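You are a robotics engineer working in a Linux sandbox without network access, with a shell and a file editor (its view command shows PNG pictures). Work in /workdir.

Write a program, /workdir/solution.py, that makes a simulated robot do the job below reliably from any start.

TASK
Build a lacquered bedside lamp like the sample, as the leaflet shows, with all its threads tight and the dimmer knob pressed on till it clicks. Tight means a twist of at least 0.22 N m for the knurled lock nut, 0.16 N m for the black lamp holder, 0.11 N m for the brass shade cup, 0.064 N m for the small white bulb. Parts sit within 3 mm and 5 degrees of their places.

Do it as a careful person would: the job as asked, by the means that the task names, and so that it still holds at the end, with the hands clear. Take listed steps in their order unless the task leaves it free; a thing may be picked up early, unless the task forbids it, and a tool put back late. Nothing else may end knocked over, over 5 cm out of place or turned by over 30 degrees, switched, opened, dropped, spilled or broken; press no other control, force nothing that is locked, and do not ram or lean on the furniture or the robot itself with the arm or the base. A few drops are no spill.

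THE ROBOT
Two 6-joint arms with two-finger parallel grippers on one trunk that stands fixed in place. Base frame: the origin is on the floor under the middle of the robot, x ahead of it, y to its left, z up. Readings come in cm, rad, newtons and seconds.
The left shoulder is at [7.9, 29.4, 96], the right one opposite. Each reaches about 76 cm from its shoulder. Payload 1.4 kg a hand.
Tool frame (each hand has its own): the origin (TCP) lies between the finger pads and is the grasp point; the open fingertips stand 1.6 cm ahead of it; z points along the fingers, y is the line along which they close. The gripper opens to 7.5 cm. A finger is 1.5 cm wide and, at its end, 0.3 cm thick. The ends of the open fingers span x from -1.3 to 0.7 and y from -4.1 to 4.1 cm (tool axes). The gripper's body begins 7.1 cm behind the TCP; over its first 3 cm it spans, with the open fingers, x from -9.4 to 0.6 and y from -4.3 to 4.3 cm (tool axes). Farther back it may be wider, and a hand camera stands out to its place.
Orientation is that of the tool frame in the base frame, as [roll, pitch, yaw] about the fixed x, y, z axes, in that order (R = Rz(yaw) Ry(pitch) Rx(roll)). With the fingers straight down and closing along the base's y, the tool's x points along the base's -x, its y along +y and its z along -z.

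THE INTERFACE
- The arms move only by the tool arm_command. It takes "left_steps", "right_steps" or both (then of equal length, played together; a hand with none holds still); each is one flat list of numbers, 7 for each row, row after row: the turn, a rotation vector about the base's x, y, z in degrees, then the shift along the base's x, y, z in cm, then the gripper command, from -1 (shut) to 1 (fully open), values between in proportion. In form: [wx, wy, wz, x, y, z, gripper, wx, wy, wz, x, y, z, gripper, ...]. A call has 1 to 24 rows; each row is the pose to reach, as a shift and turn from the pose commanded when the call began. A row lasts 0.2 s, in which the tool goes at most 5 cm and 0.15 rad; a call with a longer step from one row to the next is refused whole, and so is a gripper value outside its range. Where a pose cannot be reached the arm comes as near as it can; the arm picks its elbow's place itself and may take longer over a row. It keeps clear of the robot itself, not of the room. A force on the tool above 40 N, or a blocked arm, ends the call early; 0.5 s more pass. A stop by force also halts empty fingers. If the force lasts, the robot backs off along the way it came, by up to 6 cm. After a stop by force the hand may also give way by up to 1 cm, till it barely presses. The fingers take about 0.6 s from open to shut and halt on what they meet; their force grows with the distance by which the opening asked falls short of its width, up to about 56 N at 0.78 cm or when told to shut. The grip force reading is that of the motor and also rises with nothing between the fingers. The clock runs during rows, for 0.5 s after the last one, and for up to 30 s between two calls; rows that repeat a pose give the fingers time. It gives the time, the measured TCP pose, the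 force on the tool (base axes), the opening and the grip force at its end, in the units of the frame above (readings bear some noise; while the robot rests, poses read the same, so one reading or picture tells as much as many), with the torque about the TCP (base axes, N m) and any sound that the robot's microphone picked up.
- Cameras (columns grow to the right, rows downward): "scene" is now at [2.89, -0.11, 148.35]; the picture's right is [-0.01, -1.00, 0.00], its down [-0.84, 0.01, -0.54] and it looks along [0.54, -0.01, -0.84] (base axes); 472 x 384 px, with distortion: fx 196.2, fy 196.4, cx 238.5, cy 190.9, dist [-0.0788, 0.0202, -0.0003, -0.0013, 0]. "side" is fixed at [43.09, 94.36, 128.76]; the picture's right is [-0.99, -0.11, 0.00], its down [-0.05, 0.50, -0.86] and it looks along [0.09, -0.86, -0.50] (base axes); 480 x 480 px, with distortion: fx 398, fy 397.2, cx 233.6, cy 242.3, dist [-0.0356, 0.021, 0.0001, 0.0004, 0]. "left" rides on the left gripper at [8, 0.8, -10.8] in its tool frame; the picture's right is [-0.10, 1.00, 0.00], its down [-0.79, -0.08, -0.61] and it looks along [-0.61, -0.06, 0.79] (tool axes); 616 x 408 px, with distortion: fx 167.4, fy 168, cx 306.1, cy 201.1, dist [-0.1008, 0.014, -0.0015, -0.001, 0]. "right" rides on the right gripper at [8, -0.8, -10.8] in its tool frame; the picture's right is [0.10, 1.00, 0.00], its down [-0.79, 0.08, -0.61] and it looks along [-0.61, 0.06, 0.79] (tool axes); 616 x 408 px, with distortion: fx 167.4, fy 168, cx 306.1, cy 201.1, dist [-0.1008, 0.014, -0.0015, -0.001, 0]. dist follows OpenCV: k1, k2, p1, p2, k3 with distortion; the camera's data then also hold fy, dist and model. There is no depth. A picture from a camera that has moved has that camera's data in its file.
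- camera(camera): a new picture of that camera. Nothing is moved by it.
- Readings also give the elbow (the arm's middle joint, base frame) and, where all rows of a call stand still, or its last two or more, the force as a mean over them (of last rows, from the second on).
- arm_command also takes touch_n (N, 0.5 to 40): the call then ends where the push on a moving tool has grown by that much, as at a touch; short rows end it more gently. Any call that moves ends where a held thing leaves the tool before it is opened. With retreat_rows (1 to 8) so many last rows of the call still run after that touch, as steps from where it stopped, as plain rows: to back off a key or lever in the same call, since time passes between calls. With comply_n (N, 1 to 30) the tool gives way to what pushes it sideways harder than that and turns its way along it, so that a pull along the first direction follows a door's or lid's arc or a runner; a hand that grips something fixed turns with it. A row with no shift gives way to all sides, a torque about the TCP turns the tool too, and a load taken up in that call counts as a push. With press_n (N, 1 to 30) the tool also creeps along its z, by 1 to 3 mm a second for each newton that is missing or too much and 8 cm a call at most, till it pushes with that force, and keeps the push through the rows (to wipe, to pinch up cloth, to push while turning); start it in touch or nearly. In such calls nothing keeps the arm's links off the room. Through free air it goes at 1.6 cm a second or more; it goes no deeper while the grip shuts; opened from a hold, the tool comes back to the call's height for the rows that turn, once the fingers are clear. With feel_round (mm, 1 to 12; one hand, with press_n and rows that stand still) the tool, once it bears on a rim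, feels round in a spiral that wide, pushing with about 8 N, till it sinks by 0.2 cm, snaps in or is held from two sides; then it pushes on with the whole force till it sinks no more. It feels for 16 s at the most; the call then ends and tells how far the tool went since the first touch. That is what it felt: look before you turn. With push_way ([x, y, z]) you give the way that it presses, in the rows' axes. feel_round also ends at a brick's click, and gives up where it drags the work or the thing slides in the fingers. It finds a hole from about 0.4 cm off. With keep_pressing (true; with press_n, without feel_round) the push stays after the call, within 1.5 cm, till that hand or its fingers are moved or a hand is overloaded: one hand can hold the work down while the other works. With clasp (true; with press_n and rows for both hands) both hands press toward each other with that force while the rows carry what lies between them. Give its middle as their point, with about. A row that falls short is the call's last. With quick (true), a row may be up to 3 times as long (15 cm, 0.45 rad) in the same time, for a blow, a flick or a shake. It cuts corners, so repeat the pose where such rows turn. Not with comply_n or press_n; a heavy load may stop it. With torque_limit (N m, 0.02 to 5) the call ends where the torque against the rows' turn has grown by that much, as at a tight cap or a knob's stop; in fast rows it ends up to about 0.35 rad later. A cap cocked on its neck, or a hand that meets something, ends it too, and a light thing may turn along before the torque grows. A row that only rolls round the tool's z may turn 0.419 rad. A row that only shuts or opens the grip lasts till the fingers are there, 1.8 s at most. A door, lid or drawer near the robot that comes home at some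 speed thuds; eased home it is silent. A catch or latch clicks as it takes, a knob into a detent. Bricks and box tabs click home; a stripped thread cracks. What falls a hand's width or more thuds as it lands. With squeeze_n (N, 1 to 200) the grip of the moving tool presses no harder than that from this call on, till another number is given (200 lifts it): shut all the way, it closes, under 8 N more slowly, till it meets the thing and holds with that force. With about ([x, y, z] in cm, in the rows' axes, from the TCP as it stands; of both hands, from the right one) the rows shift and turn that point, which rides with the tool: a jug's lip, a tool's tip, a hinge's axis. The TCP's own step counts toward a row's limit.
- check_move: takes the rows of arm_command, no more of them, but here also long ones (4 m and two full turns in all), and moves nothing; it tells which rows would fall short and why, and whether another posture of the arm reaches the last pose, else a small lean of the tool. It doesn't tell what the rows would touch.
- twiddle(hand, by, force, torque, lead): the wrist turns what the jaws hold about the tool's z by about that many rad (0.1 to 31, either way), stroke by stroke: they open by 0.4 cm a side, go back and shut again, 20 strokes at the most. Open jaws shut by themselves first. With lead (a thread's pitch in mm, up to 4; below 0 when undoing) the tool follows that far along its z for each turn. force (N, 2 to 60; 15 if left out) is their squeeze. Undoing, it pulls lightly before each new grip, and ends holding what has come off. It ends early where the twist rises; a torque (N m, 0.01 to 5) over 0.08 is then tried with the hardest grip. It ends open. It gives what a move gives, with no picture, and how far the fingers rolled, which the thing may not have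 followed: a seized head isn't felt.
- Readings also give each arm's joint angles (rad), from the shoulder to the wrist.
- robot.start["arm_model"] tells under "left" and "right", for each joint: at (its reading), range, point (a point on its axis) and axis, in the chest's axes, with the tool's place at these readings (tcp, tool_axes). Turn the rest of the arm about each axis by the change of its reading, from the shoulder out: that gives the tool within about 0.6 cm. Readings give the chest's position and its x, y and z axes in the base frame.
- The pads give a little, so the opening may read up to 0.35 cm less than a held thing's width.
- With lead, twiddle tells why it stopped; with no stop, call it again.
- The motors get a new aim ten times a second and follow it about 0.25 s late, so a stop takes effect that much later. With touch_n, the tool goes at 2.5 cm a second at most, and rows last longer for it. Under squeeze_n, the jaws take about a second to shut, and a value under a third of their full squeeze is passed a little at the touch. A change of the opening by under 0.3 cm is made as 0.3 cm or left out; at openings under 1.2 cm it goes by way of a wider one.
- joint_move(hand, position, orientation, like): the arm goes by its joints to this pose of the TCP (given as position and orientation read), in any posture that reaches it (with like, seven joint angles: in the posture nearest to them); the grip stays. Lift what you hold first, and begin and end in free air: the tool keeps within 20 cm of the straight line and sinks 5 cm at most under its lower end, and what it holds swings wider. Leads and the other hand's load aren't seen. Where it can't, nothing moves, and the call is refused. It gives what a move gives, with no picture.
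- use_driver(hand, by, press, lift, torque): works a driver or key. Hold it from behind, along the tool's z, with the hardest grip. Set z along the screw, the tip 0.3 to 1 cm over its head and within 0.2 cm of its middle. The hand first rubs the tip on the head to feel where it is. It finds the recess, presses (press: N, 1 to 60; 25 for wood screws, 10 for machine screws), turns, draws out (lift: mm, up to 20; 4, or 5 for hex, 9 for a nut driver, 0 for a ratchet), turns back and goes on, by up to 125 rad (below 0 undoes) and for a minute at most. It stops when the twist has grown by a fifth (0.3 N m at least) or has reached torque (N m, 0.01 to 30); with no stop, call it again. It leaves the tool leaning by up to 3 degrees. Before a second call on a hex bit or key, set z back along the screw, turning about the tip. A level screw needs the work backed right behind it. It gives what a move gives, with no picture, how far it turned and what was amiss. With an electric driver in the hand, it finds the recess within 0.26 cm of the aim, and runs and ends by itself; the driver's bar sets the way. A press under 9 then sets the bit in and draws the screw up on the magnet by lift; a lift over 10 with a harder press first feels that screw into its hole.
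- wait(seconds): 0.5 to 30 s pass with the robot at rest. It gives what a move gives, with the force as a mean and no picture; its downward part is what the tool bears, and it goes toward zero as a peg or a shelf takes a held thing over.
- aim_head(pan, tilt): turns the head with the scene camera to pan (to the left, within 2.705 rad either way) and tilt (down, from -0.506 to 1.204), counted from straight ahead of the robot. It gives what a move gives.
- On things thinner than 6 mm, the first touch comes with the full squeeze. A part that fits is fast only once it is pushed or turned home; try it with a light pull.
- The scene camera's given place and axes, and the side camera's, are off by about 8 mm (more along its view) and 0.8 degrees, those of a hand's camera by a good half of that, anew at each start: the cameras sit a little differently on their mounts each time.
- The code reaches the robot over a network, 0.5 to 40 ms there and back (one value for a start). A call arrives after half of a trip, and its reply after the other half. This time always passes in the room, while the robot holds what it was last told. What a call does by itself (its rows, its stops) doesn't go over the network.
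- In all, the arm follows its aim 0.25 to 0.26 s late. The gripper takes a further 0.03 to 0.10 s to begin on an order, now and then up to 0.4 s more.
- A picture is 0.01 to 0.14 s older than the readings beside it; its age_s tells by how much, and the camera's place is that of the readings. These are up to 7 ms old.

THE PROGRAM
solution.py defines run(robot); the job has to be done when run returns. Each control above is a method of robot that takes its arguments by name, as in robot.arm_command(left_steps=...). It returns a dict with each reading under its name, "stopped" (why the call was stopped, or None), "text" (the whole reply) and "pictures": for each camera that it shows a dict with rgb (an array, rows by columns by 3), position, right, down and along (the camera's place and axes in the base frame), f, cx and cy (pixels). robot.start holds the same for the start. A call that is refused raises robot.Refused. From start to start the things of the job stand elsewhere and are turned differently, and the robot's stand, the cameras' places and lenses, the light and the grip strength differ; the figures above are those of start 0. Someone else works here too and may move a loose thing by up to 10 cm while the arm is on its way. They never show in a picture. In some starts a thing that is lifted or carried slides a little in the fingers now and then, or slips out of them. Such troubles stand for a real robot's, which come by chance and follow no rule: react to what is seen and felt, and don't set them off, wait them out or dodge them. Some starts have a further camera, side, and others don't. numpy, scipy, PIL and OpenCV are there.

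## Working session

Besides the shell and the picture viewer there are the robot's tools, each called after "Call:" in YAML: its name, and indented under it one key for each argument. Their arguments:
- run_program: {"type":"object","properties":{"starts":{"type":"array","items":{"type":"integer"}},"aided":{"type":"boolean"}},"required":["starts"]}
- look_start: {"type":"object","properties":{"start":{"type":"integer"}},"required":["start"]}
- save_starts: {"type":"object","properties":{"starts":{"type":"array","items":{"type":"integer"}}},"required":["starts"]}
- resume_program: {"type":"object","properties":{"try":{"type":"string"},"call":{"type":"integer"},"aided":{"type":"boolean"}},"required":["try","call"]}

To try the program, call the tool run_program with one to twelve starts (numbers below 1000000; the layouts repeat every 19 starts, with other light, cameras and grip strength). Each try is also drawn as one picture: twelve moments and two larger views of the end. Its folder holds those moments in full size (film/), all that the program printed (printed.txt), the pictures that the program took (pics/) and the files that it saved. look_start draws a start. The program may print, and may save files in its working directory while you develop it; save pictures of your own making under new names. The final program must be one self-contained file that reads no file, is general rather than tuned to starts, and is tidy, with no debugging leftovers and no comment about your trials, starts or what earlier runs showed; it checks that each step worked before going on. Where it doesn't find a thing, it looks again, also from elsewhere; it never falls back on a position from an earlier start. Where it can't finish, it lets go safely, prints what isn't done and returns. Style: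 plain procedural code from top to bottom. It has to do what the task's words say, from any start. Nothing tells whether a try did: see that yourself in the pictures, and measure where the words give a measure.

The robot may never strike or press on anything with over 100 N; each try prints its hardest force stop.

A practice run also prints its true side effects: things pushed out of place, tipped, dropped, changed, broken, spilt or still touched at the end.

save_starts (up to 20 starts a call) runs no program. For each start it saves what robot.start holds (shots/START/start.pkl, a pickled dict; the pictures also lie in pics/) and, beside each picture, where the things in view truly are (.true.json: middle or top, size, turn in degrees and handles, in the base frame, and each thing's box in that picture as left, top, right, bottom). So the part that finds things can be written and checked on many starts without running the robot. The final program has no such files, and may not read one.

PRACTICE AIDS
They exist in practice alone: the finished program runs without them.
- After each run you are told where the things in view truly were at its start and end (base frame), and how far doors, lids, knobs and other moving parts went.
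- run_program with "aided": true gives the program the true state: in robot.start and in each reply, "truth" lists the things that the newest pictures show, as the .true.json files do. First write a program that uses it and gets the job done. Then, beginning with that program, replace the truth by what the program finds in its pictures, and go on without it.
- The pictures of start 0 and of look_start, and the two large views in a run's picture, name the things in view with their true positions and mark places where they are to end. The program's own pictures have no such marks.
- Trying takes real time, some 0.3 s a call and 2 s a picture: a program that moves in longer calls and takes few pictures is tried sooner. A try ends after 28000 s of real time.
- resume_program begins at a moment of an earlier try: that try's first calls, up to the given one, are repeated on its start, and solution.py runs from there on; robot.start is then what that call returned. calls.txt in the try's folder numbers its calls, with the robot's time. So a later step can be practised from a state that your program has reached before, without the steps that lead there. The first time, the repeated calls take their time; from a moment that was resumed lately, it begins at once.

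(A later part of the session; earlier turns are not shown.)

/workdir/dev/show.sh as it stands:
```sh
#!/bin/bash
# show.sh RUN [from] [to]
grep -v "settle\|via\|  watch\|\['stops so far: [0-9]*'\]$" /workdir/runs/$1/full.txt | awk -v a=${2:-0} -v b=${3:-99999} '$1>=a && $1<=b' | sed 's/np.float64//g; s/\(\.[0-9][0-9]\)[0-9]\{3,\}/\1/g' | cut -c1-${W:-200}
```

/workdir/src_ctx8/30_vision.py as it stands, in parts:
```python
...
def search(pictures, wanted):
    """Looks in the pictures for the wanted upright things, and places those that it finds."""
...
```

```bash
cd /workdir && W=220 dev/show.sh 024_start13 745 1110 | grep -v "^[0-9]* *follow" | head -150
```

```text
747   rest [0.01 0.01 0.05] [0.01 0.  ] 19.49 [([54.9, 0.1, 95.3], -168.0, 0)]
753   pulled 0.08 [([54.9, 0.1, 95.3], 156.0, 0)]
758     lamp (0.89, 31) [54.99  0.82] [ 0.01  0.02 -0.17]
762    stroke 1239.4 126 [54.99  0.82] 5.88 0.2 [-4.4 -8.  -1.6] [([54.9, 0.1, 95.2], 69.0, 0)]
764     lamp (0.89, 31) [54.99  0.83] [-0.08 -0.02 -0.32]
768    stroke 1251.3 234 [54.99  0.83] 5.59 0.13 [-3.6 -8.5 -0.1] [([54.9, 0.1, 95.2], -23.0, 0)]
770     lamp (0.89, 31) [54.99  0.82] [ 0.03 -0.   -0.32]
774    stroke 1263.3 342 [54.99  0.82] 5.59 0.21 [-4.  -8.7 -1.4] [([54.9, 0.1, 95.1], -130.0, 0)]
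776     lamp (0.88, 31) [55.    0.81] [-0.05 -0.03 -0.39]
780    stroke 1274.9 450 [55.    0.81] 5.59 0.17 [-4.9 -9.4 -1.2] [([54.9, 0.1, 95.0], 122.0, 0)]
782     lamp (0.87, 31) [55.    0.81] [-0.1  -0.01 -0.38]
786    stroke 1286.6 558 [55.    0.81] 5.62 0.25 [-4.3 -8.2 -0.5] [([54.9, 0.1, 95.0], 15.0, 0)]
788     lamp (0.88, 31) [55.    0.81] [-0.11 -0.02 -0.4 ]
792    stroke 1298.4 666 [55.    0.81] 5.59 0.22 [-4.5 -8.2 -1.9] [([54.9, 0.0, 94.9], -94.0, 0)]
794     lamp (0.89, 31) [55.    0.79] [-0.1  -0.01 -0.34]
798    stroke 1310.2 774 [55.    0.79] 5.59 0.21 [-3.7 -8.1 -1.3] [([54.9, 0.0, 94.9], 157.0, 0)]
800     lamp (0.89, 31) [55.   0.8] [-0.1  -0.03 -0.34]
804    stroke 1321.9 882 [55.   0.8] 5.59 0.23 [-4.1 -7.9 -1.5] [([54.9, 0.0, 94.8], 50.0, 0)]
806     lamp (0.89, 31) [55.01  0.8 ] [-0.07 -0.03 -0.38]
810    stroke 1333.7 990 [55.01  0.8 ] 5.59 0.17 [-5.  -8.8 -1.1] [([54.9, 0.0, 94.7], -58.0, 0)]
812     lamp (0.89, 31) [55.01  0.8 ] [-0.05  0.02 -0.38]
816    stroke 1345.4 1098 [55.01  0.8 ] 5.59 0.35 [-5.4 -7.9 -0.4] [([54.6, 0.6, 94.7], -165.0, 0)]
818     lamp (0.87, 31) [54.72  1.32] [-0.01  0.03 -0.33]
822    stroke 1357.2 1206 [54.72  1.32] 5.55 0.63 [-7.5 -6.1 -0.4] [([54.3, 2.9, 94.7], 155.0, 0)]
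824   MOVED base 17 0.13 0.61 [-0.41  2.37  0.  ] [0. 0. 1.]
824     lamp (0.9, 31) [54.31  3.67] [ 0.01 -0.03 -0.26]
833    free [0.08 0.1  0.1  0.05 0.08 0.15 0.13 0.17 0.16]
835     lamp (0.9, 31) [54.31  3.66] [ 0.05 -0.04 -0.26]
840    tight cup 12 1214.3 8.3 0.3 [0.34 0.25] [([54.3, 2.9, 94.7], 155.0, 0)]
844 == checkpoint cup 12 call 844 t 1386.6 real 3235
844   pick bulb 13 right -14 -1.79 4.45 0.14 [ 35.51 -22.76  75.3 ] [0.98 0.21 0.  ]
847   bulb 1.91 [ 38.74 -22.07  75.3 ] (array([ 38.79, -21.94,  75.3 ]), 8.0)
849   low None [0. 0.]
857   gripped 2.55 23.8 [3.01 0.   1.87] [-0.97  0.   -0.25]
859   lifted (0.47, 40) 2.55 [-0.08  0.05  0.08  0.    0.02 -0.  ]
867   over (0.51, 38) (0.8, 32) (0.35, 41) None [-0.04  0.05 -0.04  0.    0.04 -0.01] [54.29  3.66] 0.23 [0.02 0.01]
867    absent [(0.0), (0.12)]
872   sunk [0.   0.02 0.22] 35.28 [([54.3, 3.0, 98.8], -101.0, 2)]
874   sunk [-0.03  0.03  0.24] 34.16 [([54.4, 3.0, 98.8], -101.0, 2)]
876   sunk [-0.11  0.08  0.21] 33.51 [([54.4, 3.0, 98.8], -101.0, 2)]
880   over (0.6, 24) (0.79, 32) (0.22, 24) None [-0.03  0.04 -0.07  0.    0.04 -0.01] [54.29  3.66] 0.1 [0.02 0.02]
880    absent [(0.21), (0.05)]
886   sunk [0.02 0.   0.14] 32.91 [([54.3, 3.1, 98.9], -100.0, 2)]
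888   sunk [ 0.01 -0.05  0.16] 31.67 [([54.3, 3.1, 98.9], -100.0, 2)]
890   sunk [-0.02 -0.04  0.17] 30.88 [([54.4, 3.0, 98.9], -100.0, 2)]
894   over (0.45, 37) (0.77, 32) (0.34, 39) None [-0.04  0.03 -0.1   0.    0.05 -0.01] [54.27  3.68] 0.15 [0.02 0.02]
894    absent [(0.0), (0.08)]
901   sunk [-0.04  0.11  0.19] 31.04 [([54.4, 3.0, 98.8], -101.0, 1)]
903   sunk [-0.07  0.12  0.19] 30.45 [([54.4, 3.0, 98.8], -101.0, 1)]
905   sunk [-0.09  0.1   0.18] 29.97 [([54.4, 3.0, 98.8], -101.0, 1)]
909   over (0.43, 38) (0.72, 32) (0.37, 39) None [-0.06  0.03 -0.12  0.    0.05 -0.01] [54.29  3.66] 0.17 [0.02 0.02]
909    absent [(0.04), (0.12)]
915   sunk [-0.15 -0.27  0.04] 30.49 [([54.5, 3.3, 99.0], -100.0, 2)]
917   sunk [-0.29 -0.3   0.04] 26.29 [([54.6, 3.4, 99.0], -100.0, 2)]
919   sunk [-0.32 -0.27  0.03] 26.16 [([54.6, 3.3, 99.0], -100.0, 2)]
923   over (0.53, 33) (0.69, 32) (0.35, 40) None [-0.06  0.05 -0.08  0.    0.05 -0.01] [54.3   3.66] 0.61 [0.01 0.01]
923    absent [(0.0), (0.06)]
931   over (0.46, 37) (0.77, 32) (0.36, 40) None [-0.03  0.04 -0.09  0.    0.05 -0.01] [54.28  3.68] 0.17 [-0.  0.]
931    absent [(0.0), (0.14)]
934   sunk [ 0.16 -0.03  0.13] 31.38 [([54.1, 3.0, 98.9], -100.0, 2)]
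936   sunk [ 0.04 -0.05  0.2 ] 27.1 [([54.3, 3.0, 98.8], -100.0, 2)]
938   sunk [ 0.03 -0.01  0.2 ] 27.37 [([54.3, 3.0, 98.8], -100.0, 2)]
942   over (0.5, 37) (0.8, 32) (0.4, 40) None [-0.02  0.05 -0.07  0.    0.05 -0.01] [54.27  3.71] 0.23 [-0.  0.]
942    absent [(0.03), (0.10)]
948   sunk [-0.23  0.15  0.09] 32.97 [([54.5, 2.8, 98.9], -101.0, 2)]
950   sunk [-0.22  0.1   0.09] 32.28 [([54.5, 2.9, 98.9], -101.0, 2)]
952   sunk [-0.24  0.06  0.13] 30.45 [([54.5, 2.9, 98.9], -101.0, 2)]
956   over (0.68, 29) (0.74, 32) (0.37, 36) None [-0.03  0.02 -0.04  0.    0.05 -0.01] [54.33  3.7 ] 0.38 [-0.    0.01]
956    absent [(0.0), (0.07)]
961   sunk [ 0.05 -0.27  0.04] 31.93 [([54.2, 3.3, 99.0], -100.0, 2)]
963   sunk [-0.06 -0.31  0.06] 28.25 [([54.3, 3.3, 99.0], -100.0, 2)]
965   sunk [-0.15 -0.31  0.05] 25.9 [([54.4, 3.3, 99.0], -100.0, 2)]
969   over (0.68, 37) (0.76, 32) (0.32, 40) None [-0.02  0.02 -0.07  0.    0.05 -0.01] [54.32  3.72] 0.56 [-0.01 -0.  ]
969    absent [(0.0), (0.14)]
975   over (0.36, 35) (0.74, 32) (0.39, 39) None [-0.04  0.04 -0.03  0.    0.05 -0.01] [54.29  3.76] 0.1 [0.01 0.02]
975    absent [(0.12), (0.12)]
978   sunk [0.08 0.2  0.19] 29.68 [([54.2, 2.8, 98.8], -101.0, 1)]
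980   sunk [0.03 0.21 0.23] 27.83 [([54.2, 2.8, 98.8], -101.0, 1)]
982   rest [-0.04  0.09 -0.03] [0.02 0.02] 22.74 [([54.3, 2.9, 98.4], -101.0, 0)]
988   pulled 0.14 [([54.3, 2.9, 98.4], -136.0, 0)]
993     lamp (0.91, 31) [54.29  3.78] [ 0.05 -0.03 -0.01]
997    stroke 1588.3 126 [54.29  3.78] 2.63 0.17 [-3.8 -9.7 -0.8] [([54.3, 2.9, 98.3], 134.0, 0)]
999     lamp (0.89, 31) [54.32  3.71] [ 0.03 -0.05 -0.04]
1003    stroke 1600.5 234 [54.32  3.71] 2.63 0.15 [ -5.9 -10.1  -0.6] [([54.3, 2.9, 98.2], 26.0, 0)]
1005     lamp (0.89, 31) [54.32  3.7 ] [-0.01 -0.07 -0.12]
1009    stroke 1613.1 342 [54.32  3.7 ] 2.63 0.14 [ -5.7 -10.3   0.2] [([54.3, 2.9, 98.2], -82.0, 0)]
1011     lamp (0.91, 31) [54.33  3.69] [-0.01 -0.1  -0.18]
1015    stroke 1625.3 450 [54.33  3.69] 2.63 0.19 [-5.4 -9.7 -0.4] [([54.3, 2.9, 98.1], 170.0, 0)]
1017     lamp (0.92, 31) [54.32  3.67] [-0.03 -0.15 -0.17]
1021    stroke 1637.8 558 [54.32  3.67] 2.59 0.13 [-5.4 -8.8 -0.8] [([54.3, 2.9, 98.0], 62.0, 0)]
1023     lamp (0.91, 31) [54.31  3.65] [-0.01 -0.14 -0.21]
1027    stroke 1650.2 666 [54.31  3.65] 2.63 0.19 [ -5.3 -11.    0.3] [([54.3, 2.9, 97.9], -46.0, 0)]
1029     lamp (0.9, 31) [54.31  3.64] [-0.01 -0.13 -0.17]
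1033    stroke 1662.8 774 [54.31  3.64] 2.63 0.18 [-5.9 -9.7  0.5] [([54.3, 2.9, 97.8], -153.0, 0)]
1035     lamp (0.9, 31) [54.32  3.65] [-0.04 -0.12 -0.12]
1039    stroke 1675.2 882 [54.32  3.65] 2.63 0.2 [ -5.  -10.3  -1.8] [([54.3, 2.9, 97.7], 99.0, 0)]
1041     lamp (0.9, 31) [54.33  3.65] [-0.03 -0.11 -0.15]
1045    stroke 1688.0 990 [54.33  3.65] 2.59 0.17 [ -5.2 -10.3  -1.8] [([54.3, 2.9, 97.7], -9.0, 0)]
1047     lamp (0.89, 31) [54.33  3.64] [-0.05 -0.05 -0.14]
1051    stroke 1700.2 1098 [54.33  3.64] 2.59 0.39 [-4.9 -9.7 -0.6] [([53.8, 3.8, 97.6], -110.0, 0)]
1053     lamp (0.72, 31) [53.84  4.48] [-0.03  0.02 -0.1 ]
1062    free [0.12 0.13 0.09 0.05 0.07 0.12 0.13 0.15 0.13]
1064     lamp (0.92, 31) [53.79  4.56] [ 0.03 -0.05 -0.12]
1069    tight bulb 13 1106.3 8.3 0.3 [0.25 0.25] [([53.8, 3.8, 97.6], -111.0, 0)]
1073 == checkpoint bulb 13 call 1073 t 1730.3 real 4148
1073   pick shade 14 right 54 -0.0 6.7 0.2 [ 61.1  -12.61  74.  ] [-0. -0.  1.]
1075   hover (0.6, 36) 0.42 0.0 [-0.01  0.03] 1.0
1077   low (0.7, 36) [-0. -0.]
1083   gripped 4.88 25.5 [3.66 0.   3.31] [-0.82  0.   -0.58]
1085   lifted (0.76, 16) 4.88 [-0.04  0.03 -0.02  0.   -0.   -0.  ]
1092   over (0.63, 12) (0.81, 32) (0.63, 8) None [-0.07  0.03  0.06  0.    0.   -0.  ] [53.79  4.6 ] 0.21 [0.01 0.01]
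1092    absent [(1.0), (1.0)]
1099   sunk [ 0.   -0.02  0.8 ] 19.59 [([53.9, 4.0, 98.5], -109.0, 2)]
1101   rest [-0.01 -0.03 -0.03] [0.03 0.02] 30.17 [([54.0, 4.0, 98.4], -109.0, 2)]
1106   placed shade 14 [((0.72), 12), ((0.65), 24)] [(1.0), (1.0)] [-0.01  0.04  0.   -0.01  0.    0.  ] [53.8  4.6] [{'centre': [53.8, 3.9, 98.3], 'yaw': -109.0, 'tilt': 0, 'foot_top_z': [94.4, 102.2]}, {'centre': [35.8
1106 == checkpoint shade 14 call 1106 t 1775.6 real 4200
1106   pick crown 15 right 52 0.0 7.3 0.4 [35.99 -9.74 74.  ] [-0.  0.  1.]
1108   hover (0.49, 36) 0.34 0.0 [0.04 0.04] 0.81
1110   low (0.68, 23) [0.04 0.04]
```

```bash
cd /workdir && for s in 14 15 16 17 18 0 5; do echo "=== $s"; a=$(grep "checkpoint holder" runs/024_start$s/full.txt | cut -d' ' -f1); W=200 dev/show.sh 024_start$s $a $((a+130)) | grep -v "^[0-9]* *follow\|absent\|hover\|  low\|lifted" | head -42; done
```

```text
=== 14
932 == checkpoint holder 11 call 932 t 1623.5 real 2930
932   pick cup 12 right 42 -0.0 7.4 0.0 [ 44.31 -24.21  74.  ] [ 0. -0.  1.]
940   gripped 5.78 37.6 [0.9  0.   1.71] [-0.67  0.   -0.74]
948   over (0.5, 26) (0.81, 32) (0.63, 23) (0.86, 12) [-0.03 -0.01 -0.02 -0.   -0.    0.  ] [43.42  5.47] 0.29 [0.01 0.01]
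958   sunk [0.06 0.06 0.25] 20.41 [([45.1, 5.3, 96.6], 130.0, 3)]
960   sunk [0.07 0.16 0.39] 17.2 [([45.1, 5.2, 96.4], 130.0, 3)]
963   rest [-0.01  0.15 -0.01] [0. 0.] 16.6 [([45.1, 5.2, 95.3], 130.0, 0)]
969   pulled 0.14 [([45.1, 5.2, 95.3], 94.0, 0)]
974     lamp (0.9, 30) [43.43  5.49] [ 0.03 -0.02 -0.23]
978    stroke 1693.2 126 [43.43  5.49] 5.85 0.17 [-1.  -8.5  0.8] [([45.1, 5.2, 95.2], 6.0, 0)]
980     lamp (0.91, 30) [43.41  5.46] [-0.02 -0.01 -0.4 ]
984    stroke 1705.6 234 [43.41  5.46] 5.78 0.09 [-1.2 -7.4 -2.3] [([45.1, 5.2, 95.2], -92.0, 0)]
986     lamp (0.88, 30) [43.42  5.48] [-0.02 -0.03 -0.4 ]
990    stroke 1717.5 342 [43.42  5.48] 5.58 0.19 [-2.5 -7.  -0.5] [([45.1, 5.2, 95.1], 170.0, 0)]
992     lamp (0.83, 30) [43.42  5.46] [-0.04 -0.05 -0.4 ]
996    stroke 1729.7 450 [43.42  5.46] 5.61 0.16 [-1.6 -7.8 -2. ] [([45.1, 5.2, 95.0], 62.0, 0)]
998     lamp (0.9, 30) [43.4   5.44] [-0.02 -0.06 -0.4 ]
1002    stroke 1741.6 558 [43.4   5.44] 5.58 0.19 [-2.  -7.4 -1.6] [([45.1, 5.2, 95.0], -45.0, 0)]
1004     lamp (0.9, 30) [43.41  5.45] [ 0.02 -0.06 -0.4 ]
1008    stroke 1753.3 666 [43.41  5.45] 5.61 0.17 [-1.8 -7.2 -1.8] [([45.1, 5.2, 94.9], -154.0, 0)]
1010     lamp (0.9, 30) [43.41  5.44] [-0.   -0.03 -0.4 ]
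1014    stroke 1765.8 774 [43.41  5.44] 5.58 0.18 [-3.1 -8.1 -1.1] [([45.1, 5.2, 94.9], 98.0, 0)]
1016     lamp (0.9, 30) [43.4   5.43] [-0.03 -0.02 -0.4 ]
1020    stroke 1777.9 882 [43.4   5.43] 5.61 0.19 [-1.3 -6.6 -1.3] [([45.1, 5.2, 94.8], -10.0, 0)]
1022     lamp (0.88, 30) [43.41  5.43] [-0.02 -0.09 -0.4 ]
1026    stroke 1790.0 990 [43.41  5.43] 5.58 0.15 [-1.4 -7.  -2.2] [([45.1, 5.2, 94.7], -118.0, 0)]
1028     lamp (0.85, 30) [43.42  5.43] [-0.06 -0.08 -0.4 ]
1032    stroke 1802.5 1098 [43.42  5.43] 5.58 0.32 [-2.1 -6.5 -1.7] [([44.8, 5.5, 94.7], 135.0, 0)]
1034     lamp (0.9, 30) [43.18  5.73] [-0.04 -0.08 -0.4 ]
1038    stroke 1813.9 1206 [43.18  5.73] 5.54 0.48 [-4.3 -2.3 -0.8] [([44.4, 9.8, 94.8], 66.0, 2)]
1040     lamp (0.13, 30) [43.18  5.74] [-0.01 -0.06 -0.4 ]
1049    free [0.12 0.05 0.11 0.11 0.36 0.36 0.39 0.39 0.41]
1051     lamp (0.13, 30) [43.18  5.74] [-0.02 -0.06 -0.4 ]
1053   width 0.0
1053 TROUBLE cup 12 1838.4 the fingers did not shut on the cup
=== 15
702 == checkpoint holder 11 call 702 t 1168.5 real 2586
702   pick cup 12 right 52 -0.0 7.4 2.55 [ 39.25 -34.38  74.  ] [-0. -0.  1.]
711   gripped 5.76 36.9 [1.12 0.   1.64] [-0.79  0.   -0.62]
722   over (0.58, 28) (0.87, 31) (0.64, 29) None [-0.06  0.03  0.12 -0.   -0.    0.  ] [53.45  8.5 ] 0.25 [0.01 0.01]
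730   sunk [ 0.01 -0.04  0.16] 35.11 [([53.0, 8.9, 96.8], 14.0, 2)]
732   sunk [-0.07 -0.07  0.18] 34.89 [([53.1, 8.9, 96.8], 14.0, 2)]
734   sunk [-0.11 -0.11  0.18] 34.38 [([53.1, 9.0, 96.8], 14.0, 2)]
738   over (0.48, 20) (0.79, 31) (0.56, 22) None [-0.07  0.03  0.15 -0.    0.    0.  ] [53.47  8.52] 0.19 [0.02 0.02]
747   sunk [ 0.09 -0.09  0.11] 32.83 [([52.9, 9.0, 96.9], 14.0, 2)]
749   sunk [-0.   -0.15  0.12] 32.35 [([53.0, 9.0, 96.9], 14.0, 2)]
751   sunk [-0.05 -0.2   0.16] 29.8 [([53.1, 9.1, 96.9], 14.0, 1)]
755   over (0.51, 20) (0.76, 31) (0.6, 23) None [-0.08  0.04  0.13 -0.    0.    0.  ] [53.49  8.52] 0.39 [0.03 0.01]
761   sunk [-0.03  0.16  1.1 ] 20.23 [([53.1, 8.7, 95.8], 13.0, 3)]
764   rest [-0.09  0.24  0.1 ] [0. 0.] 28.15 [([53.1, 8.7, 95.3], 13.0, 0)]
770   pulled 0.27 [([53.1, 8.7, 95.3], -23.0, 0)]
776     lamp (0.94, 29) [53.48  8.46] [0.02 0.06 0.08]
780    stroke 1286.6 126 [53.48  8.46] 5.78 0.16 [ -5.7 -11.2   0.2] [([53.1, 8.7, 95.2], -114.0, 0)]
782     lamp (0.93, 29) [53.51  8.45] [-0.05 -0.01 -0.02]
786    stroke 1299.3 234 [53.51  8.45] 5.78 0.22 [ -5.1 -10.   -1. ] [([53.1, 8.7, 95.2], 139.0, 0)]
788     lamp (0.92, 29) [53.49  8.44] [-0.09  0.01 -0.05]
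792    stroke 1312.1 342 [53.49  8.44] 5.59 0.21 [-6.  -9.8 -0.2] [([53.1, 8.7, 95.1], 23.0, 0)]
794     lamp (0.93, 29) [53.45  8.44] [0.03 0.04 0.04]
798    stroke 1325.1 450 [53.45  8.44] 5.6 0.2 [ -4.3 -10.7   0.2] [([53.1, 8.7, 95.0], -86.0, 0)]
800     lamp (0.92, 29) [53.46  8.4 ] [0.   0.02 0.02]
804    stroke 1337.7 558 [53.46  8.4 ] 5.59 0.21 [ -5.8 -11.1   0.5] [([53.1, 8.6, 95.0], 165.0, 0)]
806     lamp (0.91, 29) [53.48  8.38] [0.01 0.02 0.04]
810    stroke 1350.2 666 [53.48  8.38] 5.59 0.18 [ -4.8 -10.5   0.4] [([53.1, 8.6, 94.9], 58.0, 0)]
812     lamp (0.9, 29) [53.49  8.33] [-0.    0.02  0.03]
816    stroke 1362.8 774 [53.49  8.33] 5.59 0.16 [ -4.9 -10.3  -0.3] [([53.1, 8.5, 94.8], -51.0, 0)]
818     lamp (0.89, 29) [53.52  8.29] [0.01 0.07 0.01]
822    stroke 1375.4 882 [53.52  8.29] 5.57 0.23 [ -5.7 -10.8   0.1] [([53.1, 8.5, 94.8], -158.0, 0)]
824     lamp (0.89, 29) [53.52  8.28] [-0.06  0.08 -0.01]
828    stroke 1388.5 990 [53.52  8.28] 5.59 0.18 [ -3.6 -10.   -0.2] [([53.2, 8.4, 94.7], 94.0, 0)]
830     lamp (0.89, 28) [53.57  8.19] [ 0.01  0.1  -0.  ]
=== 16
737 == checkpoint holder 11 call 737 t 1215.6 real 2710
737   pick cup 12 right 42 -0.0 7.4 0.0 [34.09 -4.87 74.  ] [ 0. -0.  1.]
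747   gripped 5.81 31.7 [1.04 0.   1.56] [-0.68  0.   -0.74]
756   over (0.45, 27) (0.85, 32) (0.65, 23) (0.82, 9) [-0.04  0.01 -0.05 -0.    0.    0.  ] [48.68 -0.19] 0.46 [0.02 0.02]
773   over (0.5, 24) (0.82, 32) (0.68, 23) (0.79, 9) [-0.03  0.01 -0.03 -0.    0.01  0.  ] [48.68 -0.14] 0.09 [0.01 0.03]
777   sunk [0.01 0.03 0.96] 17.89 [([50.0, -0.2, 95.9], -92.0, 3)]
780   rest [0.06 0.06 0.07] [0.01 0.01] 26.07 [([49.9, -0.2, 95.3], -93.0, 0)]
786   pulled 0.26 [([49.9, -0.2, 95.3], -129.0, 0)]
791     lamp (0.9, 30) [48.7  -0.23] [ 0.03 -0.13  0.  ]
795    stroke 1299.5 126 [48.7  -0.23] 5.84 0.11 [-3.  -6.1 -0.4] [([49.9, -0.2, 95.2], 143.0, 0)]
797     lamp (0.87, 30) [48.68 -0.25] [-0.01 -0.24 -0.02]
801    stroke 1311.1 234 [48.68 -0.25] 5.6 0.14 [-0.7 -6.2 -0.1] [([49.9, -0.2, 95.2], 53.0, 0)]
803     lamp (0.9, 30) [48.67 -0.27] [-0.02 -0.18 -0.04]
807    stroke 1322.5 342 [48.67 -0.27] 5.88 0.19 [-3.3 -6.9 -0.6] [([49.9, -0.2, 95.1], -36.0, 0)]
809     lamp (0.94, 30) [48.72 -0.29] [-0.   -0.22 -0.02]
813    stroke 1334.0 450 [48.72 -0.29] 5.6 0.16 [-2.1 -7.3 -1. ] [([49.9, -0.2, 95.1], -126.0, 0)]
815     lamp (0.94, 30) [48.73 -0.31] [ 0.05 -0.22 -0.05]
819    stroke 1345.6 558 [48.73 -0.31] 5.88 0.21 [-3.4 -6.8 -0.3] [([49.9, -0.2, 95.0], 146.0, 0)]
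821     lamp (0.94, 30) [48.73 -0.34] [-0.05 -0.2  -0.12]
825    stroke 1357.2 666 [48.73 -0.34] 5.56 0.19 [-3.9 -6.6 -1.8] [([49.9, -0.2, 95.0], 54.0, 0)]
827     lamp (0.93, 30) [48.74 -0.34] [ 0.02 -0.18 -0.08]
831    stroke 1368.6 774 [48.74 -0.34] 5.88 0.16 [-2.9 -6.6  0.1] [([49.9, -0.3, 94.9], -38.0, 0)]
833     lamp (0.91, 30) [48.73 -0.35] [-0.03 -0.18 -0.05]
837    stroke 1380.2 882 [48.73 -0.35] 5.6 0.19 [-3.7 -6.7 -0.8] [([50.0, -0.3, 94.9], -126.0, 0)]
839     lamp (0.91, 30) [48.76 -0.36] [-0.02 -0.16 -0.03]
843    stroke 1391.6 990 [48.76 -0.36] 5.84 0.22 [-3.4 -7.8 -0.2] [([50.0, -0.3, 94.8], 140.0, 0)]
845     lamp (0.93, 30) [48.74 -0.36] [ 0.   -0.22 -0.04]
849    stroke 1403.2 1098 [48.74 -0.36] 5.6 0.15 [-3.2 -6.5 -0.9] [([50.0, -0.3, 94.8], 54.0, 0)]
851     lamp (0.91, 30) [48.75 -0.38] [-0.02 -0.23 -0.  ]
855    stroke 1415.2 1206 [48.75 -0.38] 5.6 0.09 [-0.8 -6.1  0.2] [([50.0, -0.3, 94.7], -19.0, 0)]
857     lamp (0.94, 30) [48.73 -0.39] [-0.05 -0.21 -0.02]
861    stroke 1426.8 1314 [48.73 -0.39] 5.6 0.32 [-1.3 -6.2 -0.4] [([50.0, -0.3, 94.7], -90.0, 0)]
863     lamp (0.92, 30) [48.74 -0.37] [-0.08 -0.19 -0.04]
867    stroke 1438.5 1404 [48.74 -0.37] 5.81 0.4 [-1.4 -3.8 -0.5] [([48.8, 1.2, 94.7], -126.0, 0)]
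=== 17
768 == checkpoint holder 11 call 768 t 1246.3 real 2769
768   pick cup 12 right 42 -0.0 7.4 0.0 [ 44.96 -51.83  74.  ] [ 0. -0.  1.]
777   gripped 5.74 37.0 [0.97 0.   1.64] [-0.68  0.   -0.74]
786   over (0.4, 17) (0.84, 31) (0.76, 21) (0.93, 12) [-0.08 -0.02  0.05 -0.    0.    0.  ] [49.59 -9.09] 0.18 [0.02 0.01]
789   sunk [0.02 0.   0.98] 15.69 [([49.9, -9.8, 95.9], -108.0, 3)]
792   rest [ 0.01 -0.02  0.07] [0.01 0.01] 24.05 [([49.9, -9.9, 95.3], -109.0, 0)]
798   pulled 0.07 [([49.9, -9.9, 95.3], -144.0, 0)]
803     lamp (0.92, 30) [49.6  -9.11] [-0.1  -0.06  0.1 ]
807    stroke 1305.0 126 [49.6  -9.11] 5.87 0.12 [-3.1 -5.5 -0.1] [([49.9, -9.9, 95.2], 129.0, 0)]
809     lamp (0.94, 30) [49.59 -9.12] [-0.14 -0.04  0.09]
813    stroke 1316.7 234 [49.59 -9.12] 5.61 0.15 [-3.2 -6.  -0.3] [([49.9, -9.9, 95.2], 43.0, 0)]
815     lamp (0.92, 30) [49.58 -9.14] [-0.16 -0.06  0.13]
819    stroke 1327.9 342 [49.58 -9.14] 5.87 0.14 [-3.5 -5.  -0.3] [([49.9, -9.9, 95.1], -49.0, 0)]
821     lamp (0.94, 30) [49.58 -9.14] [-0.18 -0.06  0.13]
825    stroke 1339.3 450 [49.58 -9.14] 5.61 0.15 [-4.1 -5.2 -1.2] [([50.0, -9.9, 95.1], -137.0, 0)]
827     lamp (0.92, 30) [49.59 -9.15] [-0.17 -0.08  0.14]
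831    stroke 1351.3 558 [49.59 -9.15] 5.59 0.11 [-0.1 -6.9 -0.1] [([50.0, -9.9, 95.0], 149.0, 0)]
833     lamp (0.92, 30) [49.56 -9.13] [-0.15 -0.1   0.09]
837    stroke 1362.8 666 [49.56 -9.13] 5.85 0.15 [-3.8 -6.   0.6] [([50.0, -9.9, 95.0], 58.0, 0)]
839     lamp (0.92, 30) [49.55 -9.13] [-0.19 -0.1   0.11]
843    stroke 1374.2 774 [49.55 -9.13] 5.61 0.19 [-4.3 -6.7 -0.2] [([50.0, -9.9, 94.9], -29.0, 0)]
845     lamp (0.93, 30) [49.57 -9.15] [-0.25 -0.09  0.11]
849    stroke 1385.7 882 [49.57 -9.15] 5.61 0.1 [-0.5 -5.5  0.5] [([50.0, -9.9, 94.9], -103.0, 0)]
851     lamp (0.94, 30) [49.56 -9.15] [-0.2  -0.05  0.17]
855    stroke 1396.9 990 [49.56 -9.15] 5.9 0.19 [-3.5 -6.5  0.1] [([50.0, -9.9, 94.8], 170.0, 0)]
857     lamp (0.95, 30) [49.56 -9.15] [-0.21 -0.09  0.12]
861    stroke 1408.6 1098 [49.56 -9.15] 5.61 0.13 [-2.9 -6.   0.1] [([50.0, -9.9, 94.8], 79.0, 0)]
863     lamp (0.95, 30) [49.55 -9.15] [-0.16 -0.07  0.09]
867    stroke 1420.5 1206 [49.55 -9.15] 5.59 0.14 [-1.3 -6.9  0.6] [([50.0, -9.9, 94.7], 5.0, 0)]
869     lamp (0.94, 30) [49.56 -9.16] [-0.12 -0.06  0.05]
873    stroke 1432.0 1314 [49.56 -9.16] 5.9 0.2 [-3.8 -5.2  0.2] [([50.0, -9.9, 94.7], -85.0, 0)]
875     lamp (0.94, 30) [49.55 -9.18] [-0.14 -0.07  0.02]
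879    stroke 1443.6 1404 [49.55 -9.18] 5.76 0.18 [-2.4 -2.9 -0.1] [([49.5, -9.0, 94.7], -126.0, 0)]
881     lamp (0.76, 30) [49.11 -8.39] [-0.11 -0.06  0.09]
890    free [0.05 0.1  0.07 0.1  0.08 0.13 0.14 0.14 0.13]
892     lamp (0.95, 31) [49.08 -8.26] [-0.13 -0.11  0.09]
897    tight cup 12 1412.3 8.3 0.3 [0.35 0.36] [([49.5, -9.0, 94.7], -126.0, 0)]
=== 18
675 == checkpoint holder 11 call 675 t 1148.5 real 2523
675   pick cup 12 left 42 -0.0 7.4 0.3 [45.17 -8.3  74.  ] [ 0. -0.  1.]
690   gripped 5.8 34.0 [0.85 0.   1.77] [-0.67  0.   -0.74]
698   over (0.64, 22) (0.96, 13) (0.47, 23) (0.89, 32) [-0.09  0.01  0.04  0.   -0.   -0.  ] [49.19  5.56] 0.58 [ 0.02 -0.02]
702   over (0.65, 21) (0.93, 11) (0.41, 24) (0.88, 32) [-0.12 -0.01  0.07  0.   -0.01 -0.  ] [49.19  5.55] 0.07 [ 0.   -0.01]
707   sunk [0.06 0.   1.02] 17.11 [([49.9, 5.3, 95.9], -123.0, 3)]
710   rest [ 0.06 -0.03  0.11] [ 0.01 -0.01] 24.69 [([49.9, 5.2, 95.3], -123.0, 0)]
716   pulled 0.15 [([49.9, 5.2, 95.3], -158.0, 0)]
721     lamp (0.93, 31) [49.2   5.54] [ 0.08 -0.01  0.22]
725    stroke 1226.4 126 [49.2   5.54] 5.87 0.18 [-7.5 -0.7 -0.3] [([49.9, 5.2, 95.2], 119.0, 0)]
727     lamp (0.95, 31) [49.19  5.54] [ 0.12 -0.    0.25]
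731    stroke 1238.1 234 [49.19  5.54] 5.63 0.18 [-6.  -1.1 -0.9] [([49.9, 5.2, 95.2], 28.0, 0)]
733     lamp (0.93, 31) [49.19  5.53] [ 0.11 -0.04  0.31]
737    stroke 1249.4 342 [49.19  5.53] 5.8 0.18 [-5.6 -1.4 -1.3] [([49.9, 5.2, 95.1], -57.0, 0)]
739     lamp (0.94, 31) [49.18  5.52] [ 0.15 -0.06  0.32]
743    stroke 1261.1 450 [49.18  5.52] 5.68 0.15 [-6.8 -0.7 -1.2] [([49.9, 5.2, 95.1], -150.0, 0)]
745     lamp (0.94, 31) [49.19  5.52] [0.14 0.01 0.26]
749    stroke 1272.7 558 [49.19  5.52] 5.8 0.15 [-5.  -1.4 -0.6] [([49.9, 5.2, 95.0], 124.0, 0)]
751     lamp (0.94, 31) [49.19  5.53] [0.17 0.03 0.27]
755    stroke 1284.2 666 [49.19  5.53] 5.64 0.17 [-6.5 -0.9 -0.8] [([49.9, 5.2, 95.0], 27.0, 0)]
757     lamp (0.94, 31) [49.2   5.53] [ 0.13 -0.03  0.27]
761    stroke 1295.8 774 [49.2   5.53] 5.87 0.18 [-6.3 -1.1 -0.6] [([49.9, 5.2, 94.9], -65.0, 0)]
763     lamp (0.94, 31) [49.19  5.53] [0.07 0.   0.26]
767    stroke 1307.3 882 [49.19  5.53] 5.59 0.16 [-5.8 -1.9 -0.6] [([49.9, 5.2, 94.9], -155.0, 0)]
769     lamp (0.94, 31) [49.19  5.52] [ 0.1  -0.    0.28]
773    stroke 1318.7 990 [49.19  5.52] 5.87 0.16 [-5.8 -2.  -1.5] [([49.8, 5.2, 94.8], 116.0, 0)]
775     lamp (0.93, 31) [49.17  5.5 ] [ 0.11 -0.01  0.28]
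779    stroke 1330.5 1098 [49.17  5.5 ] 5.59 0.17 [-5.9 -0.5 -0.9] [([49.7, 5.1, 94.8], 25.0, 0)]
781     lamp (0.95, 31) [49.09  5.46] [0.11 0.01 0.3 ]
785    stroke 1341.9 1206 [49.09  5.46] 5.87 0.13 [-6.  -1.5  0.1] [([49.7, 5.1, 94.7], -66.0, 0)]
787     lamp (0.94, 31) [49.08  5.45] [0.13 0.03 0.32]
791    stroke 1353.8 1314 [49.08  5.45] 5.6 0.59 [-5.   2.1  1. ] [([51.0, 6.6, 94.7], -151.0, 0)]
793   MOVED base 17 0.08 0.61 [1.18 2.52 0.  ] [0. 0. 1.]
793     lamp (0.91, 31) [50.26  7.94] [-0.11  0.06  0.04]
802    free [0.25 0.18 0.14 0.14 0.15 0.14 0.07 0.03 0.05]
804     lamp (0.92, 31) [50.27  7.97] [-0.31  0.4  -0.4 ]
=== 0
738 == checkpoint holder 11 call 738 t 1208.4 real 3025
738   pick cup 12 right 52 -0.0 7.4 1.48 [67.26 -3.94 74.  ] [0. 0. 1.]
751   gripped 5.54 36.9 [0.9  0.   1.55] [-0.79  0.   -0.61]
759   over (0.39, 24) (0.88, 32) (0.64, 26) None [-0.11 -0.01  0.01 -0.   -0.01  0.  ] [55.19  4.98] 0.27 [0.02 0.  ]
762   sunk [-0.04 -0.01  0.13] 36.89 [([55.5, 5.8, 96.8], 0.0, 3)]
764   sunk [-0.06 -0.02  0.15] 35.99 [([55.5, 5.8, 96.8], 0.0, 3)]
766   sunk [-0.1  -0.05  0.14] 35.67 [([55.6, 5.8, 96.8], 0.0, 2)]
770   over (0.42, 18) (0.85, 32) (0.5, 22) None [-0.08 -0.01 -0.05 -0.   -0.01  0.  ] [55.19  5.01] 0.14 [0.02 0.01]
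773   sunk [ 0.09 -0.07  0.05] 37.88 [([55.4, 5.9, 96.9], 1.0, 3)]
775   sunk [ 0.04 -0.12  0.05] 36.0 [([55.4, 6.0, 96.9], 1.0, 2)]
777   sunk [-0.04 -0.15  0.06] 34.73 [([55.5, 6.0, 96.9], 1.0, 2)]
781   over (0.36, 17) (0.86, 32) (0.47, 19) None [-0.09 -0.01 -0.04 -0.   -0.01  0.  ] [55.2   5.02] 0.28 [0.02 0.  ]
791   sunk [0.04 0.16 0.14] 36.23 [([55.4, 5.7, 96.8], 0.0, 3)]
793   sunk [0.01 0.12 0.1 ] 36.22 [([55.5, 5.8, 96.8], 0.0, 2)]
795   sunk [-0.09  0.06  0.09] 33.59 [([55.6, 5.8, 96.8], 0.0, 2)]
799   over (0.44, 19) (0.87, 32) (0.47, 20) None [-0.11 -0.01 -0.03 -0.   -0.01  0.  ] [55.22  5.03] 0.17 [0.02 0.01]
805   sunk [-0.07 -0.14  0.05] 36.5 [([55.5, 6.0, 96.9], 1.0, 2)]
807   sunk [-0.13 -0.18  0.05] 34.39 [([55.6, 6.1, 96.9], 1.0, 2)]
809   sunk [-0.2  -0.24  0.07] 34.44 [([55.7, 6.1, 96.9], 1.0, 2)]
813   over (0.49, 19) (0.82, 32) (0.64, 20) None [-0.13 -0.01  0.02 -0.   -0.01  0.  ] [55.23  5.01] 0.52 [ 0.01 -0.  ]
827   over (0.47, 24) (0.87, 32) (0.64, 26) None [-0.14 -0.01  0.02 -0.   -0.01  0.  ] [55.22  5.03] 0.01 [ 0.01 -0.  ]
829   sunk [0.17 0.08 0.26] 32.37 [([55.3, 5.7, 96.7], 0.0, 3)]
831   sunk [0.28 0.2  1.09] 19.19 [([55.2, 5.6, 95.8], 0.0, 4)]
834   rest [0.27 0.22 0.15] [0.   0.01] 27.85 [([55.2, 5.6, 95.3], 0.0, 0)]
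840   pulled 0.27 [([55.2, 5.6, 95.3], -35.0, 0)]
845     lamp (0.93, 31) [55.19  5.01] [ 0.03 -0.02  0.04]
849    stroke 1358.9 126 [55.19  5.01] 5.59 0.21 [-4.9 -9.8 -0.3] [([55.2, 5.6, 95.2], -125.0, 0)]
851     lamp (0.93, 31) [55.2   4.99] [-0.05  0.03  0.06]
855    stroke 1371.8 234 [55.2   4.99] 5.64 0.21 [-5.4 -9.3  0.9] [([55.2, 5.6, 95.2], 130.0, 0)]
857     lamp (0.91, 31) [55.17  4.99] [-0.07 -0.04  0.02]
861    stroke 1384.0 342 [55.17  4.99] 5.59 0.23 [-6.4 -9.3  0.5] [([55.2, 5.6, 95.1], 19.0, 0)]
863     lamp (0.91, 31) [55.19  4.97] [-0.03  0.01  0.05]
867    stroke 1397.0 450 [55.19  4.97] 5.61 0.21 [-6.  -9.3  0. ] [([55.2, 5.6, 95.0], -89.0, 0)]
=== 5
796 == checkpoint holder 11 call 796 t 1290.6 real 2817
796   pick cup 12 right 42 -0.0 7.4 0.47 [ 56.44 -29.31  74.  ] [ 0. -0.  1.]
804   gripped 5.7 36.8 [1.12 0.   1.65] [-0.68  0.   -0.74]
813   over (0.38, 28) (0.83, 32) (0.36, 23) (0.79, 9) [-0.04  0.02  0.01 -0.    0.    0.  ] [53.03 -4.97] 0.12 [0.02 0.01]
819   sunk [0.02 0.09 1.19] 12.33 [([54.9, -5.0, 95.6], -156.0, 6)]
821   rest [ 0.02  0.11 -0.19] [0.07 0.04] 24.67 [([54.9, -5.0, 95.5], -156.0, 5)]
823   rest [ 0.04  0.09 -0.19] [0.07 0.04] 26.67 [([54.9, -5.0, 95.5], -156.0, 5)]
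825   rest [ 0.04  0.09 -0.2 ] [0.07 0.04] 20.32 [([54.9, -5.0, 95.5], -156.0, 5)]
831   pulled 0.19 [([54.9, -5.1, 95.3], 171.0, 0)]
837     lamp (0.9, 31) [53.07 -5.07] [-0.06 -0.02 -0.13]
841    stroke 1362.1 126 [53.07 -5.07] 5.59 0.19 [-5.  -6.3 -2.1] [([54.9, -5.1, 95.2], 83.0, 0)]
843     lamp (0.9, 31) [53.   -5.09] [-0.16  0.01 -0.21]
847    stroke 1374.6 234 [53.   -5.09] 5.61 0.2 [-5.8 -8.   0.7] [([54.9, -5.1, 95.2], -24.0, 0)]
849     lamp (0.93, 31) [53.03 -5.12] [-0.13 -0.01 -0.3 ]
853    stroke 1386.2 342 [53.03 -5.12] 5.59 0.19 [-4.8 -7.  -1.1] [([54.9, -5.1, 95.1], -133.0, 0)]
855     lamp (0.9, 31) [53.01 -5.09] [-0.11  0.05 -0.25]
859    stroke 1398.4 450 [53.01 -5.09] 5.61 0.15 [-4.3 -7.6 -1.8] [([54.9, -5.3, 95.0], 119.0, 0)]
861     lamp (0.87, 30) [53.03 -5.26] [-0.09  0.   -0.24]
865    stroke 1411.1 558 [53.03 -5.26] 5.59 0.12 [-3.6 -8.2 -1.8] [([54.9, -5.4, 95.0], 10.0, 0)]
867     lamp (0.86, 30) [53.04 -5.43] [-0.09  0.03 -0.28]
871    stroke 1423.3 666 [53.04 -5.43] 5.59 0.18 [-4.8 -6.7 -1.6] [([54.9, -5.5, 94.9], -98.0, 0)]
873     lamp (0.88, 30) [53.05 -5.44] [-0.16  0.01 -0.27]
877    stroke 1435.8 774 [53.05 -5.44] 5.59 0.15 [-4.4 -7.7 -0.5] [([55.0, -5.8, 94.9], 154.0, 0)]
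879     lamp (0.9, 30) [53.03 -5.75] [-0.09 -0.04 -0.23]
883    stroke 1447.8 882 [53.03 -5.75] 5.59 0.13 [-3.9 -6.8 -2.2] [([55.0, -5.8, 94.8], 46.0, 0)]
885     lamp (0.88, 30) [53.02 -5.77] [-0.03  0.03 -0.2 ]
889    stroke 1460.2 990 [53.02 -5.77] 5.59 0.18 [-4.7 -7.4 -1.8] [([55.0, -5.9, 94.7], -62.0, 0)]
891     lamp (0.86, 30) [53.02 -5.78] [-0.09  0.04 -0.28]
895    stroke 1472.7 1098 [53.02 -5.78] 5.59 0.35 [-5.2 -7.6 -0.1] [([54.7, -5.2, 94.7], -169.0, 0)]
897     lamp (0.87, 30) [52.75 -5.2 ] [ 0.    0.05 -0.19]
906    free [0.05 0.12 0.13 0.07 0.08 0.08 0.1  0.12 0.14]
908     lamp (0.89, 30) [52.73 -5.17] [-0.03  0.07 -0.27]
916    tight cup 12 1109.3 11.3 3.3 [0.18 0.18 0.19 0.3  0.27] [([54.7, -5.2, 94.7], -179.0, 0)]
920 == checkpoint cup 12 call 920 t 1506.2 real 3459
920   pick bulb 13 right -14 -120.09 4.45 2.98 [ 40.9  -19.94  75.3 ] [-0.24 -0.97  0.  ]
923   bulb 2.52 [ 40.1  -23.14  75.3 ] (array([ 39.64, -23.39,  75.3 ]), -112.0)
```

```bash
cd /workdir && cat > dev/turns.py <<'E'
import re, sys, glob, numpy as np
for d in sorted(sum([glob.glob(f'/workdir/runs/{r}_start*') for r in sys.argv[1:]], [])):
    print(d.split('/')[-1])
    cur=None; out=[]
    for l in open(d+'/full.txt'):
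        m=re.search(r'\[\(\[([-\d.]+), ([-\d.]+), ([-\d.]+)\], ([-\d.]+), (\d+)\)\]', l)
        w=l.split()
        if len(w)>2 and w[1]=='pick' and w[2] in ('nut','holder','cup','bulb'):
            if out: print('  ',cur,' '.join(out))
            cur=w[2]; out=[]; last=None; tot=0
        if m and len(w)>1 and w[1] in ('rest','pulled','stroke','window','tight') and cur:
            x,y,z,yaw,tilt=map(float,m.groups())
            if last is None: xy=np.array([x,y])
            else: tot+=(last-yaw+20)%360-20
            last=yaw
            out.append(f"{w[1][0]}{tot:.0f}"+(f"({np.linalg.norm(xy-[x,y]):.1f})" if np.linalg.norm(xy-[x,y])>0.25 else '')+(f"@{z}" if w[1] in('rest','tight') else ''))
    if out: print('  ',cur,' '.join(out))
E
python3 dev/turns.py 024; ls -d runs/022*; grep -c . runs/022*/full.txt
```

```text
024_start0
   nut r0@93.0 p35 s104 s212 s319 s426 s535 s642 s751 s858 s967 s1075 s1182 s1290 s1399 s1507 s1615 s1723 s1831(0.3) s1939(0.4) s2047(0.4) s2101(0.4) w2171(0.4) w2242(0.5) t2285(1.0)@92.1
   holder r0@94.9 p35 s124 s232(0.3) s340(0.3) s448(0.3) s557(0.3) s664(0.4) s772(0.4) s880(0.4) s988(0.4) s1042(0.4) t1079(0.4)@94.5
   cup r0@95.3 p35 s125 s230 s341 s449 s557 s665 s774 s880 s986 s1091(1.5) p1091(1.5) p1138(3.8) s1195(5.9)
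024_start13
   nut r0@93.0 p36 s125 p156 s270 s378 s486 s595 s702 s810 s917 s1026 s1134 s1242 s1350 s1458 s1567 s1674 s1781 s1890 s1998 s2053 w2123 t2149@92.1
   holder r0@94.9 p35 s115 s222 s329 s437 s545 s654 s762 s870 s977 s1031 t1076@94.5
   cup r0@95.3 p36 s123 s215 s322 s430 s537 s646 s755 s862 s970 s1077(0.6) s1117(2.9) t1117(2.9)@94.7
   bulb r0@98.4 p35 s125 s233 s341 s449 s557 s665 s772 s880 s988 s1089(1.0) t1090(1.0)@97.6 r1088(1.1)@98.4 r1109(1.3)@102.6 r1095(0.9)@102.6
024_start14
   nut r0@93.1 p35 s124 s232 s340 s448 s556 s664 s773 s880 s989 s1096 s1205 s1312 s1420 s1528 s1636 s1744 s1852 s1959 s2069 s2122 t2158@92.1
   holder r0@94.9 p35 s112 s219 s326 s434 s542 s650 s758 s866 s974 s1028 t1075@94.5
   cup r0@95.3 p36 s124 s222 s320 s428 s535 s644 s752 s860 s968 s1075(0.4) s1144(4.7) p1141(5.3) p1163(6.7) s1214(7.6) t1216(7.8)@94.7
   bulb r0@98.4 p35 s125 s233 s341 s449 s557 s665 s773 s881 s988 s1090(1.0) t1090(1.0)@97.6 r1131(0.9)@98.4 r1198(0.7)@102.6 r1197(0.7)@102.6
024_start15
   nut r0@93.0 p35 s110 s218 s326 s434(0.3) s542(0.6) s650(0.6) s759(0.7) s867(0.7) s974(0.7) s1082(0.7) s1191(0.7) s1299(0.7) s1407(0.7) s1515(0.8) s1623(0.8) s1732(0.8) s1839(0.8) s1947(1.0) s2055(1.1) s2109(1.1) t2165(1.0)@92.1
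   holder r0@94.9 p35 s126 s234 s342 s451 s559(0.5) s667(0.6) s775(0.7) s883(0.8) s991(0.9) s1046(1.1) t1085(1.3)@94.5
   cup r0@95.3 p36 s127 s234 s350 s459 s568 s675 s784 s891 s999(0.3) s1104(1.5) t1105(1.7)@94.7
   bulb r0@98.4 p35 s125 s232 s339 s446 s554 s662 s770 s879 s986 s1091(0.8) t1093(0.8)@97.6 r1330(0.7)@98.3 r1432(0.7)@102.6
024_start16
   nut r0@93.0 p35 s117 s224 s333 s441 s549 s657 s764 s873 s981 s1088 s1197 s1305 s1413 s1521 s1629 s1737 s1845 s1952 s2061 s2115 t2154(0.3)@92.1
   holder r0@94.9 p36 s124 s229 s324 s431 s539(0.3) s647(0.3) s754(0.3) s862(0.3) s971(0.4) s1025(0.4) t1075(0.4)@94.5
   cup r0@95.3 p36 s124 s214 s303 s393 s481 s573 s665 s753 s847 s933 s1006 s1077 s1113(1.8) t1113(1.8)@94.7
   bulb r0@98.4 p35 s125 s233 s340 s447 s554 s661 s768 s876 s983 s1085(0.4) s1085(0.4) s1088 s1092(0.4) t1092(0.4)@97.6 r1135(0.3)@98.4 r1170(0.3)@102.6 r1179(0.7)@102.6
024_start17
   nut r0@93.0 p36 s128 s237 s344 s453 s561 s668 s777 s885 s993 s1101 s1209 s1317 s1424 s1532 s1640 s1749 s1857 s1965 s2073 s2126 t2153@92.1
   holder r0@94.9 p35 s125 s231 s336 s439 s544 s651 s751 s846 s951 s1003 t1072@94.5
   cup r0@95.3 p35 s122 s208 s300 s388 s462 s553 s640 s714 s801 s892 s966 s1056 s1097(1.0) t1097(1.0)@94.7
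   bulb r0@98.5 p36 s126 s233 s341 s448 s555 s662 s769 s876 s983 s1086(0.5) t1086(0.5)@97.6 r1225(0.5)@98.4 r1534(0.7)@102.6 r1551(0.3)@102.6
024_start18
   nut r0@93.0 p35 s113 s221 s328 s436 s544 s652 s760 s868 s976 s1084 s1192 s1300 s1409 s1516 s1624 s1732 s1840 s1948 s2056 s2110 t2151@92.1
   holder r0@94.9 p36 s126 s237 s345 s455 s562 s670 s777 s886 s994 s1049 t1074@94.5
   cup r0@95.3 p35 s118 s209 s294 s387 s473 s570 s662 s752 s841 s932 s1023 s1108(1.8) p1099(2.7) s1141(4.8) t1141(4.9)@94.7
   bulb r0@98.4 p36 s125 s233 s340 s448 s555 s662 s770 s878 s986 s1089(1.1) t1089(1.1)@97.6 r1077(1.1)@98.3 r1199(1.1)@102.7 r1197(1.0)@103.0 r1197(1.1)@103.0 r1197(1.1)@103.0
024_start5
   nut r0@93.0 p36 s105 s210 s319 s427 s536 s644 s752 s860 s968 s1075 s1184 s1291 s1399 s1507 s1614 s1723 s1831 s1940 s2048 s2101 t2155@92.1
   holder r0@94.9 p34 s122 s227 s331 s423 s527 s631 s742 s852 s961 s1009 t1076@94.5
   cup r0@95.5 r0@95.5 r0@95.5 p33 s121 s228 s337 s445(0.3) s554(0.4) s662(0.5) s770(0.8) s878(0.8) s986(0.9) s1093(0.3) t1103(0.3)@94.7
   bulb r0@98.4 p37 s126 s233 s341 s448 s557 s665 s774 s881(0.3) s990(0.3) s1092(0.7) t1096(0.7)@97.6 r1274(0.7)@98.4 r1270(0.9)@102.6
runs/022_start0
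runs/022_start10
runs/022_start2
runs/022_start3
runs/022_start6
runs/022_start7
runs/022_start0/full.txt:761
runs/022_start10/full.txt:187
runs/022_start2/full.txt:188
runs/022_start3/full.txt:169
runs/022_start6/full.txt:295
runs/022_start7/full.txt:180
```

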